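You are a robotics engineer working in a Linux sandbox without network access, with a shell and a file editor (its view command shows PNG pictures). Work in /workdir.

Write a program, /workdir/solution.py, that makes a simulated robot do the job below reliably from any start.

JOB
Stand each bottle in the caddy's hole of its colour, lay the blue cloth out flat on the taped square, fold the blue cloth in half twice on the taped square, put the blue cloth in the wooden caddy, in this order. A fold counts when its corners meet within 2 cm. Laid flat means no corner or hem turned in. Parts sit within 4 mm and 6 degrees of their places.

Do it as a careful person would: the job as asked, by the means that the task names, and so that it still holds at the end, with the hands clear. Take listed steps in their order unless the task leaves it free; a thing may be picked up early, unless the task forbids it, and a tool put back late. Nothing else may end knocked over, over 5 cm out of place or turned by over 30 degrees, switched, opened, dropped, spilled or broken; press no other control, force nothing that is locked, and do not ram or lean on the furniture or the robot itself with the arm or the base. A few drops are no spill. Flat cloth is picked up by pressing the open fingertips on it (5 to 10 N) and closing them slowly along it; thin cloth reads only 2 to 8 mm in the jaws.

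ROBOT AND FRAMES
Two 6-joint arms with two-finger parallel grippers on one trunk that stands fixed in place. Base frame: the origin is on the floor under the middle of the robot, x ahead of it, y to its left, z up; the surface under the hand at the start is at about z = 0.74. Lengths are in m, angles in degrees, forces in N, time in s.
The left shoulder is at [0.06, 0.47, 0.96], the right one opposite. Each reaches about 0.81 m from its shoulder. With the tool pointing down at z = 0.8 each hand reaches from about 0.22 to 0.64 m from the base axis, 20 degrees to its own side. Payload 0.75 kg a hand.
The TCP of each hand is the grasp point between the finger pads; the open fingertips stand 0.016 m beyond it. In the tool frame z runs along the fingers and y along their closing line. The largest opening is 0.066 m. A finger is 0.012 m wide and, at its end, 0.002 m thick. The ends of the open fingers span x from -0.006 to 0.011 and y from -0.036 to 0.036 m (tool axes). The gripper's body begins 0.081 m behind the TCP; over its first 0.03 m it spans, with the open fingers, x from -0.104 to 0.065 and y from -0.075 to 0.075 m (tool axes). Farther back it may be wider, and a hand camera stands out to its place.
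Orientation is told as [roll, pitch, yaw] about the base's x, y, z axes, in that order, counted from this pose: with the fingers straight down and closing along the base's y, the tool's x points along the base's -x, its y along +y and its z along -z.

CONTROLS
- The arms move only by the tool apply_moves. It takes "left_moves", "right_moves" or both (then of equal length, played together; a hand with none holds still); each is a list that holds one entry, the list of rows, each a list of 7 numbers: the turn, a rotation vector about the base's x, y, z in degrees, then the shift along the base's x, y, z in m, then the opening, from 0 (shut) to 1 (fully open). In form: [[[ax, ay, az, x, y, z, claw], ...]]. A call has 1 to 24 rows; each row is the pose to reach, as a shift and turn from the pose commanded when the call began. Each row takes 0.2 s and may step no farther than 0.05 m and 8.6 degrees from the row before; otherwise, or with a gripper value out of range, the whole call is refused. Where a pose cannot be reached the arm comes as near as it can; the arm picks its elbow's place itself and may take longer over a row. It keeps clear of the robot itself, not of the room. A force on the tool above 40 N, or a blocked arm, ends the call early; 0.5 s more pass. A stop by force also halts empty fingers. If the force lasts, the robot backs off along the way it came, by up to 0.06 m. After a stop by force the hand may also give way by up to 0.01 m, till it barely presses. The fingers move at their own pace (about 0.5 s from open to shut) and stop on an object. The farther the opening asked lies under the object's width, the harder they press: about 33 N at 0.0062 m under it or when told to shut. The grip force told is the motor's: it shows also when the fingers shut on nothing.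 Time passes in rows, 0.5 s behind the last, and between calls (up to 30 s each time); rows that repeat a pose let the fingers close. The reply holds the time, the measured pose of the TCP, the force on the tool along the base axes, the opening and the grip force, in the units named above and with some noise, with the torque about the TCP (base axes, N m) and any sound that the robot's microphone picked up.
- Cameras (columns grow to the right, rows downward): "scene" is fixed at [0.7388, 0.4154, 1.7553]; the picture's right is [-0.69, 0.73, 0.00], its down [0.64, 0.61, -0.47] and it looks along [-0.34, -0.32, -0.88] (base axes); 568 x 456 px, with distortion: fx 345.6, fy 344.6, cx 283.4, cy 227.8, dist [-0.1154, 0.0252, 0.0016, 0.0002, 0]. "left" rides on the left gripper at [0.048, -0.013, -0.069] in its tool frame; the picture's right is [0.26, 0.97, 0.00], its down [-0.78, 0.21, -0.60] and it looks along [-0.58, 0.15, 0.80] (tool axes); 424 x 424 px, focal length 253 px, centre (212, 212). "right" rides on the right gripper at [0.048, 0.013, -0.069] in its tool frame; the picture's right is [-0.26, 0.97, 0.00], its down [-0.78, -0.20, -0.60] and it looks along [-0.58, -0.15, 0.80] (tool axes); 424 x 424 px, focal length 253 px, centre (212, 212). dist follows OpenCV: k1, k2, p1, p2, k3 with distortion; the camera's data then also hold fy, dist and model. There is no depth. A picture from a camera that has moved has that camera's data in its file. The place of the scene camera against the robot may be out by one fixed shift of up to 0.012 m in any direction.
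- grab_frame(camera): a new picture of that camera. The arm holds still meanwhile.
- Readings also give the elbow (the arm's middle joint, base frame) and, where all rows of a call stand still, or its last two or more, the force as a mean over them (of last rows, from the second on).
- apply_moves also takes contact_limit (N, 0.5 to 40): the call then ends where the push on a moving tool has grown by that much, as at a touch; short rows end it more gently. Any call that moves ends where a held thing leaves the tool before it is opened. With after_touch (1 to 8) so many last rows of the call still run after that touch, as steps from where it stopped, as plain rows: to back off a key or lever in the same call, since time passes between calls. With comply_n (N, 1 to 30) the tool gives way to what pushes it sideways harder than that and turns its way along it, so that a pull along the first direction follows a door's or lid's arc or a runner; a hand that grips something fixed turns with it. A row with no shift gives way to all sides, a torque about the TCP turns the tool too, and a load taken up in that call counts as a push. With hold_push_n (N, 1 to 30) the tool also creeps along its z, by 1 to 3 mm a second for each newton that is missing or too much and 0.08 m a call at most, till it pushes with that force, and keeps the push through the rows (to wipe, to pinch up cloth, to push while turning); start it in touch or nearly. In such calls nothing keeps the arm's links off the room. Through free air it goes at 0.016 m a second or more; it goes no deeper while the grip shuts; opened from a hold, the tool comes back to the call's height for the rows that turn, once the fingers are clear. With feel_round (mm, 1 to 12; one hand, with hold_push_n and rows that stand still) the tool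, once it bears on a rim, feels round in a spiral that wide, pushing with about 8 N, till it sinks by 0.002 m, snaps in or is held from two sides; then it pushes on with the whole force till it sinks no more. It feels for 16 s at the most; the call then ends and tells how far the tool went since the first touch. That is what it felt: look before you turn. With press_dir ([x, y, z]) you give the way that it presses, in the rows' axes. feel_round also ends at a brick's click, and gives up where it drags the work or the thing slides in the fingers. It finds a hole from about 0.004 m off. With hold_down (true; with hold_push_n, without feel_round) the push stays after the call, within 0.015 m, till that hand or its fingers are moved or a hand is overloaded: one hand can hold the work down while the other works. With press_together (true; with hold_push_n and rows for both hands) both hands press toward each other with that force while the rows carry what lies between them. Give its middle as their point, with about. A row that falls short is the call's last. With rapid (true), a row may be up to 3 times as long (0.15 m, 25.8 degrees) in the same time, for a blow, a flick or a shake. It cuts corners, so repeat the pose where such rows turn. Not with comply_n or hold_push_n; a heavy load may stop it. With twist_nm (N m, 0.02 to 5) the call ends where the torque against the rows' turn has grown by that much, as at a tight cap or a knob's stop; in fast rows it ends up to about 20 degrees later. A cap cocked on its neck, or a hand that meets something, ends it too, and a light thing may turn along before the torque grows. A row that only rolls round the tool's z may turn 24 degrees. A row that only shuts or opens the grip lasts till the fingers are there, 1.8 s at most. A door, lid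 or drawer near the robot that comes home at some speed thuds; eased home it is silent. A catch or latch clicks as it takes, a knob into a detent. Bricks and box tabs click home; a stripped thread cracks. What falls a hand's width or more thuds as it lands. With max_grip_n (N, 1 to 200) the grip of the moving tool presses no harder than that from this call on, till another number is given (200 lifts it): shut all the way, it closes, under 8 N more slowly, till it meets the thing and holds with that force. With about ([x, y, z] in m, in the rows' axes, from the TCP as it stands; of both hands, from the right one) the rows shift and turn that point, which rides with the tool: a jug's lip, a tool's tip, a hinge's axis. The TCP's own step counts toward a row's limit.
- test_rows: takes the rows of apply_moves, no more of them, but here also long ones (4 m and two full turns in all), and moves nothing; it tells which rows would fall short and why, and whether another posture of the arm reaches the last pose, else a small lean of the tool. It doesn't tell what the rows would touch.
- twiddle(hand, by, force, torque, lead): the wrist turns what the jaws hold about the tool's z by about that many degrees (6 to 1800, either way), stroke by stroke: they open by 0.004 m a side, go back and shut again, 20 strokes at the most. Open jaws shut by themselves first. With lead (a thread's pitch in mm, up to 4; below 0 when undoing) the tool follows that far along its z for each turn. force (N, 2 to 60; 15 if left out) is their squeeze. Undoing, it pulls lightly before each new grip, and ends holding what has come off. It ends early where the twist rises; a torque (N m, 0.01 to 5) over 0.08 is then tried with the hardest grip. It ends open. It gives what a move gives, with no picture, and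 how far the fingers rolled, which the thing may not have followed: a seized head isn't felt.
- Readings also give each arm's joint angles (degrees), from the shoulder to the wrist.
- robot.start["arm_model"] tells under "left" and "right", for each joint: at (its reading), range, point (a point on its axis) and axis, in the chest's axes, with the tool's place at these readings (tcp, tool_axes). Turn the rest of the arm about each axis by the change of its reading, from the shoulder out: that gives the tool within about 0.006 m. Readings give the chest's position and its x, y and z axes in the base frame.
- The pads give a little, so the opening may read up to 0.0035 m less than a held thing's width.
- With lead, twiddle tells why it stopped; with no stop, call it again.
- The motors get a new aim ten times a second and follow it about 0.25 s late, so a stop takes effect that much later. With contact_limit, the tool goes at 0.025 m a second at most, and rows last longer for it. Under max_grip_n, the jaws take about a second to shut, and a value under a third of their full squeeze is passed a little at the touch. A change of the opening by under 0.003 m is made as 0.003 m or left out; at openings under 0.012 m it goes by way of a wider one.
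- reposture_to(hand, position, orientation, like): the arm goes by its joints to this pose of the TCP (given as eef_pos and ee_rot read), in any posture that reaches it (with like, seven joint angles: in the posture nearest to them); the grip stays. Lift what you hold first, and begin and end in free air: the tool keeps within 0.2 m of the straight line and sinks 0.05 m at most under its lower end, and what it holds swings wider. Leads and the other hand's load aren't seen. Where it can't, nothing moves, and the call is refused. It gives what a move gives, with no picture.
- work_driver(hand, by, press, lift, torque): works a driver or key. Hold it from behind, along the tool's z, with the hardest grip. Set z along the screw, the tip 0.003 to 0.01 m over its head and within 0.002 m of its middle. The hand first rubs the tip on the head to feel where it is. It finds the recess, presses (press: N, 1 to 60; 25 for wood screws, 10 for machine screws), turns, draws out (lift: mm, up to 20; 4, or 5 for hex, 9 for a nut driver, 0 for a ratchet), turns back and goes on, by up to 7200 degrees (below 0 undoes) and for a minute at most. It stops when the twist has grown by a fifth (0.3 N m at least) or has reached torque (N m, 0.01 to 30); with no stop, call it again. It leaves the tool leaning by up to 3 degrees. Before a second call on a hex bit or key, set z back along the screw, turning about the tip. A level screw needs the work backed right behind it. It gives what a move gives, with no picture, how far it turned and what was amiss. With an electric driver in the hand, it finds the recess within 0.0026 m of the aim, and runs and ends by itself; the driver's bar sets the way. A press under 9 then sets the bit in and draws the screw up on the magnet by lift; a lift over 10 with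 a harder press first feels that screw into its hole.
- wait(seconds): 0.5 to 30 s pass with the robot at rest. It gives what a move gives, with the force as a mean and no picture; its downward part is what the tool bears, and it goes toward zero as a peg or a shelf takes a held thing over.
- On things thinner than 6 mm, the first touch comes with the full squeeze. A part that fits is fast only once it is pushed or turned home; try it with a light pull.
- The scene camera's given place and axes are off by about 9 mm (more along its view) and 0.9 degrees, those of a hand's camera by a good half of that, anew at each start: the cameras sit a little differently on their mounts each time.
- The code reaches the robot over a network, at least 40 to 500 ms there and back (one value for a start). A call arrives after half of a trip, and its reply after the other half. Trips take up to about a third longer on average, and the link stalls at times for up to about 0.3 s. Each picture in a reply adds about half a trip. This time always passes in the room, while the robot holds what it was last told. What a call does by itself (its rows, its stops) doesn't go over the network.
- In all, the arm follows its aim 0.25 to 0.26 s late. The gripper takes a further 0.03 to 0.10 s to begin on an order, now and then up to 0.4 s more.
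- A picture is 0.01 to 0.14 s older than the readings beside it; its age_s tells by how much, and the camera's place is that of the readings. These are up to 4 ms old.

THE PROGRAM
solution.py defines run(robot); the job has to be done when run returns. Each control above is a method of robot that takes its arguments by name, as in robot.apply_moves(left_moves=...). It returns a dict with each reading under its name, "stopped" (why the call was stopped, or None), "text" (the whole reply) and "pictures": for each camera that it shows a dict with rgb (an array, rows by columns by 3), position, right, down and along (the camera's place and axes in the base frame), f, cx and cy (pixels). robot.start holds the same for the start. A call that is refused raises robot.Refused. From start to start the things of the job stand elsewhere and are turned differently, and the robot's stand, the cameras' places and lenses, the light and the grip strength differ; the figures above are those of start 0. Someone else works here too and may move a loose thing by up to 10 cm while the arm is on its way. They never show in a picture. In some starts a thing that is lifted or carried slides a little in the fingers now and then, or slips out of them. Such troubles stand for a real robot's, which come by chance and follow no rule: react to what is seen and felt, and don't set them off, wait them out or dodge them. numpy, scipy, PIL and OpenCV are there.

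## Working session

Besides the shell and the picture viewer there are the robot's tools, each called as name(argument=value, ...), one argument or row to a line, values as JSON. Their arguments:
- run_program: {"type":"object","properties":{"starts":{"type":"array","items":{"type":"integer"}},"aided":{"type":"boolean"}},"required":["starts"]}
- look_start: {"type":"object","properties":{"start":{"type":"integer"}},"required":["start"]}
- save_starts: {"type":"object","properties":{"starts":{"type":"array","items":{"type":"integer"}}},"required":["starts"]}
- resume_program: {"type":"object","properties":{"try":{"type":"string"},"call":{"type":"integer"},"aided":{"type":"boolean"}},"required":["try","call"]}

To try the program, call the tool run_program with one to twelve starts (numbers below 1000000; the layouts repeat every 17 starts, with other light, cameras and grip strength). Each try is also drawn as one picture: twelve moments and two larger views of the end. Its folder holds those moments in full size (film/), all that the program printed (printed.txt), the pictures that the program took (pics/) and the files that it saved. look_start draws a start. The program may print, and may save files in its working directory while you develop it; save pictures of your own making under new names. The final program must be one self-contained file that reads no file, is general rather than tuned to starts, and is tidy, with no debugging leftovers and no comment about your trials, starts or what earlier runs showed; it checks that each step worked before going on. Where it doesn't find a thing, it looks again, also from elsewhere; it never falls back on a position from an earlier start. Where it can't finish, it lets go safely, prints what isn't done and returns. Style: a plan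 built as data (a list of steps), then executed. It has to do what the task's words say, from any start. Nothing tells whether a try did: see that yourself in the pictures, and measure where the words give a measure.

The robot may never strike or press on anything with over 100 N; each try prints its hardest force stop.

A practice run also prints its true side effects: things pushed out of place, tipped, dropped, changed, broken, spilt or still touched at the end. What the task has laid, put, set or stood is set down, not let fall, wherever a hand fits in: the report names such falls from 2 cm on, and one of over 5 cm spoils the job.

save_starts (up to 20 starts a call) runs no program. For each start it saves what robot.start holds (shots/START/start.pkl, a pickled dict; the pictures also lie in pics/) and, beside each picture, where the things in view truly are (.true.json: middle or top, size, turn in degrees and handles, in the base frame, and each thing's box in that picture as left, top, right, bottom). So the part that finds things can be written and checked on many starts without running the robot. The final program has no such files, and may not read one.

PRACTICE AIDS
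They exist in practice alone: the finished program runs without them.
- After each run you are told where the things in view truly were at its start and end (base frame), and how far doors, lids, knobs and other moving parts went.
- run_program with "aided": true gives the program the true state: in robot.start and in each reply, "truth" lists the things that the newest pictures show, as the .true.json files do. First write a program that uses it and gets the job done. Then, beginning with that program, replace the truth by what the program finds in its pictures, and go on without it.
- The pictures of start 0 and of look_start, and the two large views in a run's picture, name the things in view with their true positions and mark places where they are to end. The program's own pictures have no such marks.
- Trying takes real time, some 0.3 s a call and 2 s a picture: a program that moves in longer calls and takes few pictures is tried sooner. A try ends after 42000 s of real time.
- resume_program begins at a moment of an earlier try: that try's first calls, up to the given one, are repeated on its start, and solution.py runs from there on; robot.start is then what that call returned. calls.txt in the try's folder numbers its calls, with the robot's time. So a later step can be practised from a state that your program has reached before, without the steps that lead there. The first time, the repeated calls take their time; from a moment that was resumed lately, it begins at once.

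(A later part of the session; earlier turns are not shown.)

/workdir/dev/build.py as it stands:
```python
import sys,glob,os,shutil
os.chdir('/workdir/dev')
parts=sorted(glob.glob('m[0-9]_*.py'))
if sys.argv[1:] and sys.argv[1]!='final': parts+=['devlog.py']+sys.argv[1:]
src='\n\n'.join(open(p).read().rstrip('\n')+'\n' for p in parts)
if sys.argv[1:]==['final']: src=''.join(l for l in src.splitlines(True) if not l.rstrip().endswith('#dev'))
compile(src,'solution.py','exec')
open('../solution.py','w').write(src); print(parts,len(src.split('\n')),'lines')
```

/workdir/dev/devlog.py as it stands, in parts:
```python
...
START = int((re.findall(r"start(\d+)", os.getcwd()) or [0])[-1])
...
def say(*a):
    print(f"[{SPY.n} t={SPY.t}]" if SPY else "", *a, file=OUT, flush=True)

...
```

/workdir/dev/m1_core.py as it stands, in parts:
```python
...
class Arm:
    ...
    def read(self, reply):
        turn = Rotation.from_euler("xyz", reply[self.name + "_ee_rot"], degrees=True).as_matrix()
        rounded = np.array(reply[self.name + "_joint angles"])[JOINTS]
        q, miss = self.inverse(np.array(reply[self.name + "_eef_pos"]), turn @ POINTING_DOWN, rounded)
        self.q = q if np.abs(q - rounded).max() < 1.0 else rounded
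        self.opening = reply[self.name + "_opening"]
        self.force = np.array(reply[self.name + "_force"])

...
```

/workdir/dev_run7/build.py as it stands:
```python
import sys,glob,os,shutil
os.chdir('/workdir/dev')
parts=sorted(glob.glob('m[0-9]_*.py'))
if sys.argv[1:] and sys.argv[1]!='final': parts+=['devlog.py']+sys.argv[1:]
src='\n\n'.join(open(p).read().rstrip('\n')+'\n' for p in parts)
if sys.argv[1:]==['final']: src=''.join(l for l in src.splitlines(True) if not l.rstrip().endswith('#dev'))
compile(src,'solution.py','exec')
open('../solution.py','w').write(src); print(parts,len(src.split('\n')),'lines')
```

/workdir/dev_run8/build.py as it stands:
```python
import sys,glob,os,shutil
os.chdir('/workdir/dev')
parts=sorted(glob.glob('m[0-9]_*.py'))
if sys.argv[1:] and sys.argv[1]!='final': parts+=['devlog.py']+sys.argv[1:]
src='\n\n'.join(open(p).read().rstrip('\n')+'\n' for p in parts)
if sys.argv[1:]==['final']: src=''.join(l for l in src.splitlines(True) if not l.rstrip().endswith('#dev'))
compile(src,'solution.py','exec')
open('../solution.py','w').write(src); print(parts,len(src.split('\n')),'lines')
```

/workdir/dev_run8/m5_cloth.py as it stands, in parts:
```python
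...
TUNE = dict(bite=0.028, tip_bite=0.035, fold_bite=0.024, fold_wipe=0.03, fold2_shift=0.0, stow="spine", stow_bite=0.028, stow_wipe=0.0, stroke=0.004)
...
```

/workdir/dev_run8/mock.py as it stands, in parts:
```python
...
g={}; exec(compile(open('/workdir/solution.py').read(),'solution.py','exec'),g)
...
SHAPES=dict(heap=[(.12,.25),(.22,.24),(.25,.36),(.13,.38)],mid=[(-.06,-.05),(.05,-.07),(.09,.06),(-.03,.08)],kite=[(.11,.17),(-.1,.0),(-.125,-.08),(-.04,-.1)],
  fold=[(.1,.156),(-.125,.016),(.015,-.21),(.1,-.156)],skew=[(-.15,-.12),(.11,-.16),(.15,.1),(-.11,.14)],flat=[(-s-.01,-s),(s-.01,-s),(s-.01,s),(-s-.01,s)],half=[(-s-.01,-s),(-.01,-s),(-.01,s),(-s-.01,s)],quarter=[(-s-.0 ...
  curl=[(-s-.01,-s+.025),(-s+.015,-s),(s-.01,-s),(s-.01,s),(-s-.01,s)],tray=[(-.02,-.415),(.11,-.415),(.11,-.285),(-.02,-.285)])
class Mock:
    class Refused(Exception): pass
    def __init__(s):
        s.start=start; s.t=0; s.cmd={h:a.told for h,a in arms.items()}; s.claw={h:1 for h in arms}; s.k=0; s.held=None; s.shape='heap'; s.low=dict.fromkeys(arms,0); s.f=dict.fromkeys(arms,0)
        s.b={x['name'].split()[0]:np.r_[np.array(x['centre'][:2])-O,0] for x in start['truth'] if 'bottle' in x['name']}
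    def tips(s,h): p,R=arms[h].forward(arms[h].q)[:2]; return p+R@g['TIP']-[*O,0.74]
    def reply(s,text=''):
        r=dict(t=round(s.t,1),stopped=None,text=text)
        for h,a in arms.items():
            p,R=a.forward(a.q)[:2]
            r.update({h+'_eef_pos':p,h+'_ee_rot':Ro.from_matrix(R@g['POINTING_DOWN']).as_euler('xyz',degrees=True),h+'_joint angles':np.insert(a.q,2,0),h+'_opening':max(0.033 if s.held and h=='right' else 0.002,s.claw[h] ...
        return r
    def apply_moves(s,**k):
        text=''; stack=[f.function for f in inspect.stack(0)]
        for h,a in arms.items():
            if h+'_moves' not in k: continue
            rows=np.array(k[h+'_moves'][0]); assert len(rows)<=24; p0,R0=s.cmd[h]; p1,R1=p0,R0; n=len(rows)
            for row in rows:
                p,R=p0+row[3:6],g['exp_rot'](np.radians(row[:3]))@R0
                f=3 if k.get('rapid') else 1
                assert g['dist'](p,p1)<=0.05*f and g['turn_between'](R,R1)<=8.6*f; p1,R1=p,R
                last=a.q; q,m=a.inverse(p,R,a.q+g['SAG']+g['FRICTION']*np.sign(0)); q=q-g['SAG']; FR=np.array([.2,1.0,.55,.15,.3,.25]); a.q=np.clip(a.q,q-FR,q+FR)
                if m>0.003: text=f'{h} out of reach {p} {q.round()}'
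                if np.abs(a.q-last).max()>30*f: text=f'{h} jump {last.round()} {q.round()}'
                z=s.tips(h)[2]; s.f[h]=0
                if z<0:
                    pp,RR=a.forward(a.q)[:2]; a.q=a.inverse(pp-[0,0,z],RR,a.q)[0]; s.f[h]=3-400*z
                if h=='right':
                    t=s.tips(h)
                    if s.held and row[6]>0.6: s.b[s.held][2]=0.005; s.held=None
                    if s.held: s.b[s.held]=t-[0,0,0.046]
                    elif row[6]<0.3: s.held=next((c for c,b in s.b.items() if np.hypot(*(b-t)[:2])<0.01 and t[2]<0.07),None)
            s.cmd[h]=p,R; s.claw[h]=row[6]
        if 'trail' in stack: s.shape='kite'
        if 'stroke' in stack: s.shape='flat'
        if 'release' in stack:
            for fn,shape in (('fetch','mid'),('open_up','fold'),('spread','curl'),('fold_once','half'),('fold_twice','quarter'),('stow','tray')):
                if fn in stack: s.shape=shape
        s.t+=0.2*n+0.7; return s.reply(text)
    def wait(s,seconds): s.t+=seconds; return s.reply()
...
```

```bash
cd /workdir/dev; python3 - <<'E'
s=open('mock.py').read()
s=s.replace("if 'stroke' in stack: s.shape='flat'\n        if 'release' in stack:","if ('release' in stack or 'let_go' in stack) and 'stand_next' not in stack:")
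s=s.replace("('spread','curl'),('fold_once','half')","('spread','curl' if s.shape=='fold' or s.shape=='curl' and not s.turned else 'flat'),('fold_once','half'+g['TUNE']['fold'])")
s=s.replace("        s.t+=0.2*n+0.7;","        if 'approach' in stack: s.turned=s.shape in ('curl','flat')\n        s.t+=0.2*n+0.7;")
s=s.replace("class Mock:","""def rect(c,t,w,l): return [tuple(np.array(c)+a*w/2*g['along'](-t)+b*l/2*g['along'](90-t)) for a,b in ((-1,-1),(1,-1),(1,1),(-1,1))]
SHAPES.update(halfP=rect((-.015,.02),60,.13,.27),halfQ=rect((-.055,-.022),22,.13,.27),quarter=rect((-.05,0),0,.138,.13))
class Mock:""")
s=s.replace("s.k=0;","s.k=0; s.turned=False;").replace("else 0.002,s.claw","else 0.003,s.claw")
open('mock.py','w').write(s)
E
cat > e9.py <<'E'
_run = run
@harness
def run(robot):
    V, t0 = int(os.environ.get("V", START)), time.time()
    TUNE.update(bites=(0.015, 0.019, 0.023), landings="ABC", tip_bite=[0.022, 0.028][V // 2 % 2], fold="PPQ"[V % 3], insist=V % 2 == 0,
                rounds=11, late=lambda: time.time() - t0 > 4500)
    say(TUNE)
    _run(robot)
E
python3 build.py e9.py; (V=0 python3 mock.py > ../tmp/mock0.txt 2>&1 &) ; V=2 python3 mock.py > ../tmp/mock.txt 2>&1; sleep 5; for f in mock0 mock; do grep -v "settle\|press\|in hole\|rated\|ring\|hold \|stretch\|hem \|shift\|BOTTLES\|entered\|close" ../tmp/$f.txt | cut -c1-200 | tail -48; echo; done
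```

```text
['m1_core.py', 'm2_see_bottles.py', 'm3_see_cloth.py', 'm4_bottles.py', 'm5_cloth.py', 'm6_plan.py', 'devlog.py', 'e9.py'] 2032 lines
[89 t=117.8] DONE stand each bottle in its hole
[92 t=120.9] SURVEY open 0.31 [[195, 316, 1], [242, 260, 3], [117, 376, 34], [111, 421, 1]] area 0.12 [[116, 83], -3, [7, 16, 1, 7]]
[97 t=127.9] FETCH left [0.1837 0.314 ]
[103 t=137.9]    shut left lean 0 op 3.0 off [-10.7   2.9] slid [-2.4  0.6] F [ 0.      0.     10.4818]
[107 t=147.4]    set [[195, 316, 1], [242, 260, 3], [117, 376, 34], [111, 421, 1]] [73, 104, 134, 173, 208, 56] tilt [[2.0, -2.0]]
[112 t=153.0] SURVEY open 0.31 [[195, 316, 1], [242, 260, 3], [117, 376, 34], [111, 421, 1]] area 0.22 [[121, 138], -13, [1, 12, 1, 9]]
[112 t=153.0] OPEN UP right [-0.06  -0.048] 0.3
[120 t=168.1]    shut right lean 0 op 3.0 off [-5.7 -7.3] slid [-3.4 -4.7] F [0.    0.    9.872]
[126 t=181.5] TRAIL 0.335 (array([-0.125, -0.078]), 0.252, 86, 1.4)
[132 t=191.4]    shut left lean 8 op 3.0 off [-2.8  6.4] slid [-2.1  4.9] F [ 0.      0.     10.0575]
[146 t=208.4]    hang [[195, 316, 1], [242, 260, 3], [117, 376, 34], [111, 421, 1]] [73, 104, 134, 173, 208, 56]
[147 t=213.7]    set [[195, 316, 1], [242, 260, 3], [117, 376, 34], [111, 421, 1]] [73, 104, 134, 173, 208, 56] tilt [[0.0, -0.0], [0.0, 0.0]]
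[153 t=220.7] SURVEY open 0.31 [[195, 316, 1], [242, 260, 3], [117, 376, 34], [111, 421, 1]] area 0.67 [[260, 266], 32, [2, 136, 1, 3]]
[153 t=220.7] SPREAD A bite 0.023 sense -1 [array([0.085, 0.145]), array([-0.11 ,  0.024])]
[161 t=232.7]    shut left lean 16 op 3.0 off [-10.5   6.6] slid [-0.4  0.2] F [ 0.      0.     10.2225]
[161 t=232.7]    shut right lean 16 op 3.0 off [ -4.8 -10.2] slid [-1.7 -3.9] F [ 0.      0.     10.5746]
[168 t=240.7]    hang [[195, 316, 1], [242, 260, 3], [117, 376, 34], [111, 421, 1]] [73, 104, 134, 173, 208, 56]
[177 t=253.6] SURVEY open 0.31 [[195, 316, 1], [242, 260, 3], [117, 376, 34], [111, 421, 1]] area 1.01 [[269, 268], 0, [18, 2, 4, 2]]
[177 t=253.6] SPREAD C bite 0.023 sense 1 [array([0.123, 0.117]), array([ 0.123, -0.117])]
[185 t=265.6]    shut left lean 24 op 3.0 off [-10.1   6.1] slid [-0.  0.] F [ 0.      0.     10.5998]
[185 t=265.6]    shut right lean 24 op 3.0 off [-10.1  -6.1] slid [ 0. -0.] F [ 0.      0.     10.5528]
[191 t=272.5]    hang [[195, 316, 1], [242, 260, 3], [117, 376, 34], [111, 421, 1]] [73, 104, 134, 173, 208, 56]
[195 t=279.5]    set [[195, 316, 1], [242, 260, 3], [117, 376, 34], [111, 421, 1]] [73, 104, 134, 173, 208, 56] tilt [[-17.0, -28.0], [-17.0, 28.0]]
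[201 t=286.3] SURVEY open 0.31 [[195, 316, 1], [242, 260, 3], [117, 376, 34], [111, 421, 1]] area 1.01 [[269, 268], 0, [3, 3, 4, 3]]
[201 t=286.3] DONE lay the cloth flat on the square
[201 t=286.3] FOLD 1 P
[210 t=299.2]    shut left lean 0 op 3.0 off [-8.2  8.1] slid [-3.  3.] F [ 0.      0.     10.2627]
[210 t=299.2]    shut right lean 24 op 3.0 off [-7.6 -6.2] slid [-0.  0.] F [0.     0.     8.8062]
[215 t=305.8]    hang [[195, 316, 1], [242, 260, 3], [117, 376, 34], [111, 421, 1]] [73, 104, 134, 173, 208, 56]
[216 t=310.1]    set [[195, 316, 1], [242, 260, 3], [117, 376, 34], [111, 421, 1]] [73, 104, 134, 173, 208, 56] tilt [[10.0, -17.0], [30.0, -4.0]]
[222 t=316.3] SURVEY open 0.31 [[195, 316, 1], [242, 260, 3], [117, 376, 34], [111, 421, 1]] area 0.49 [[129, 269], -60, [4, 2, 2, 3]]
[222 t=316.3] DONE fold the cloth in half
[222 t=316.3] FOLD 2 [-0.048  0.076] [ 0.017 -0.036] -60 7.0
[230 t=330.5]    shut left lean 30 op 3.0 off [-6.5  6.9] slid [-0. -0.] F [0.     0.     8.2405]
[230 t=330.5]    shut right lean -22 op 3.0 off [-5.5 -5.8] slid [-0. -0.] F [0.   0.   8.77]
[235 t=337.1]    hang [[195, 316, 1], [242, 260, 3], [117, 376, 34], [111, 421, 1]] [73, 104, 134, 173, 208, 56]
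[236 t=343.0]    set [[195, 316, 1], [242, 260, 3], [117, 376, 34], [111, 421, 1]] [73, 104, 134, 173, 208, 56] tilt [[-22.0, -30.0], [-23.0, 22.0]]
[243 t=353.1] SURVEY open 0.31 [[195, 316, 1], [242, 260, 3], [117, 376, 34], [111, 421, 1]] area 0.25 [[138, 128], 0, [2, 2, 2, 3]]
[243 t=353.1] DONE fold the cloth in half again
[243 t=353.1] STOW
[251 t=366.8]    shut right lean 16 op 3.0 off [ -9.2 -10.1] slid [-0.4 -0.4] F [ 0.      0.     10.7315]
[257 t=375.3]    hang [[195, 316, 1], [242, 260, 3], [117, 376, 34], [111, 421, 1]] [73, 104, 134, 173, 208, 56]
[258 t=380.8]    set [[195, 316, 1], [242, 260, 3], [117, 376, 34], [111, 421, 1]] [73, 104, 134, 173, 208, 56] tilt [[16.0, 29.0]]
[262 t=385.8] END [[195, 316, 1], [242, 260, 3], [117, 376, 34], [111, 421, 1]] [73, 104, 134, 173, 208, 56] (array([0.123, 0.123]), array([0.001, 0.002, 0.001, 0.016]))
[262 t=385.8] DONE put the cloth in the caddy
[263 t=388.5] DONE take the hands clear
All steps are done.
[263 t=388.5] real seconds 39

[89 t=117.8] DONE stand each bottle in its hole
[92 t=120.9] SURVEY open 0.31 [[195, 316, 1], [242, 260, 3], [117, 376, 34], [111, 421, 1]] area 0.12 [[116, 83], -3, [7, 16, 1, 7]]
[97 t=127.9] FETCH left [0.1837 0.314 ]
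[103 t=137.9]    shut left lean 0 op 3.0 off [-10.7   2.9] slid [-2.4  0.6] F [ 0.      0.     10.4818]
[107 t=147.4]    set [[195, 316, 1], [242, 260, 3], [117, 376, 34], [111, 421, 1]] [73, 104, 134, 173, 208, 56] tilt [[2.0, -2.0]]
[112 t=153.0] SURVEY open 0.31 [[195, 316, 1], [242, 260, 3], [117, 376, 34], [111, 421, 1]] area 0.22 [[121, 138], -13, [1, 12, 1, 9]]
[112 t=153.0] OPEN UP right [-0.06  -0.048] 0.3
[120 t=168.1]    shut right lean 0 op 3.0 off [-5.5 -7.5] slid [-3.4 -4.6] F [0.     0.     9.9178]
[126 t=181.3] TRAIL 0.335 (array([-0.125, -0.078]), 0.251, 86, 1.4)
[132 t=191.2]    shut left lean 8 op 3.0 off [-2.9  6.4] slid [-2.1  4.9] F [ 0.      0.     10.0461]
[146 t=208.2]    hang [[195, 316, 1], [242, 260, 3], [117, 376, 34], [111, 421, 1]] [73, 104, 134, 173, 208, 56]
[147 t=213.5]    set [[195, 316, 1], [242, 260, 3], [117, 376, 34], [111, 421, 1]] [73, 104, 134, 173, 208, 56] tilt [[0.0, -0.0], [0.0, 0.0]]
[153 t=220.5] SURVEY open 0.31 [[195, 316, 1], [242, 260, 3], [117, 376, 34], [111, 421, 1]] area 0.67 [[262, 264], 32, [2, 138, 2, 3]]
[153 t=220.5] SPREAD A bite 0.015 sense -1 [array([0.085, 0.145]), array([-0.11 ,  0.024])]
[161 t=232.5]    shut left lean 16 op 3.0 off [-10.2   6.4] slid [-0.9  0.5] F [ 0.      0.     10.1709]
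[161 t=232.5]    shut right lean 16 op 3.0 off [ -4.8 -10.2] slid [-1.7 -3.9] F [ 0.      0.     10.5749]
[168 t=240.5]    hang [[195, 316, 1], [242, 260, 3], [117, 376, 34], [111, 421, 1]] [73, 104, 134, 173, 208, 56]
[177 t=253.6] SURVEY open 0.31 [[195, 316, 1], [242, 260, 3], [117, 376, 34], [111, 421, 1]] area 1.01 [[269, 268], 0, [19, 3, 3, 2]]
[177 t=253.6] SPREAD B bite 0.023 sense 1 [array([0.123, 0.117]), array([ 0.123, -0.118])]
[185 t=265.6]    shut left lean 24 op 3.0 off [-10.3   6.2] slid [-0.  0.] F [ 0.      0.     10.7073]
[185 t=265.6]    shut right lean 24 op 3.0 off [-10.6  -6.3] slid [ 0. -0.] F [ 0.      0.     10.7013]
[191 t=272.5]    hang [[195, 316, 1], [242, 260, 3], [117, 376, 34], [111, 421, 1]] [73, 104, 134, 173, 208, 56]
[195 t=279.3]    set [[195, 316, 1], [242, 260, 3], [117, 376, 34], [111, 421, 1]] [73, 104, 134, 173, 208, 56] tilt [[-17.0, -28.0], [-17.0, 28.0]]
[201 t=285.9] SURVEY open 0.31 [[195, 316, 1], [242, 260, 3], [117, 376, 34], [111, 421, 1]] area 1.01 [[269, 268], 0, [3, 3, 3, 3]]
[201 t=285.9] DONE lay the cloth flat on the square
[201 t=285.9] FOLD 1 Q
[210 t=298.8]    shut left lean 16 op 3.0 off [-8.8  7.6] slid [-0. -0.] F [0.     0.     9.2435]
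[210 t=298.8]    shut right lean 16 op 3.0 off [-8.7 -7.6] slid [-0. -0.] F [0.     0.     9.2128]
[215 t=305.4]    hang [[195, 316, 1], [242, 260, 3], [117, 376, 34], [111, 421, 1]] [73, 104, 134, 173, 208, 56]
[217 t=312.4]    set [[195, 316, 1], [242, 260, 3], [117, 376, 34], [111, 421, 1]] [73, 104, 134, 173, 208, 56] tilt [[-18.0, -16.0], [-16.0, 24.0]]
[223 t=318.4] SURVEY open 0.31 [[195, 316, 1], [242, 260, 3], [117, 376, 34], [111, 421, 1]] area 0.49 [[130, 269], -22, [4, 5, 3, 5]]
[223 t=318.4] DONE fold the cloth in half
[223 t=318.4] FOLD 2 [-0.115  0.003] [ 0.005 -0.046] -22 7.0
[231 t=331.6]    shut left lean 30 op 3.0 off [-3.6  8.1] slid [0. 0.] F [0.     0.     8.3493]
[231 t=331.6]    shut right lean -22 op 3.0 off [-6.7 -7.1] slid [ 0.1 -0.1] F [0.     0.     9.1464]
[236 t=338.2]    hang [[195, 316, 1], [242, 260, 3], [117, 376, 34], [111, 421, 1]] [73, 104, 134, 173, 208, 56]
[237 t=344.1]    set [[195, 316, 1], [242, 260, 3], [117, 376, 34], [111, 421, 1]] [73, 104, 134, 173, 208, 56] tilt [[-21.0, -30.0], [-23.0, 22.0]]
[244 t=354.2] SURVEY open 0.31 [[195, 316, 1], [242, 260, 3], [117, 376, 34], [111, 421, 1]] area 0.25 [[138, 128], 0, [3, 3, 3, 3]]
[244 t=354.2] DONE fold the cloth in half again
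[244 t=354.2] STOW
[252 t=367.9]    shut right lean 16 op 3.0 off [ -9.1 -10. ] slid [-0.5 -0.5] F [ 0.      0.     10.7003]
[258 t=376.4]    hang [[195, 316, 1], [242, 260, 3], [117, 376, 34], [111, 421, 1]] [73, 104, 134, 173, 208, 56]
[259 t=381.9]    set [[195, 316, 1], [242, 260, 3], [117, 376, 34], [111, 421, 1]] [73, 104, 134, 173, 208, 56] tilt [[16.0, 29.0]]
[263 t=386.9] END [[195, 316, 1], [242, 260, 3], [117, 376, 34], [111, 421, 1]] [73, 104, 134, 173, 208, 56] (array([0.123, 0.123]), array([0.001, 0.001, 0.001, 0.016]))
[263 t=386.9] DONE put the cloth in the caddy
[264 t=389.6] DONE take the hands clear
All steps are done.
[264 t=389.6] real seconds 37
```

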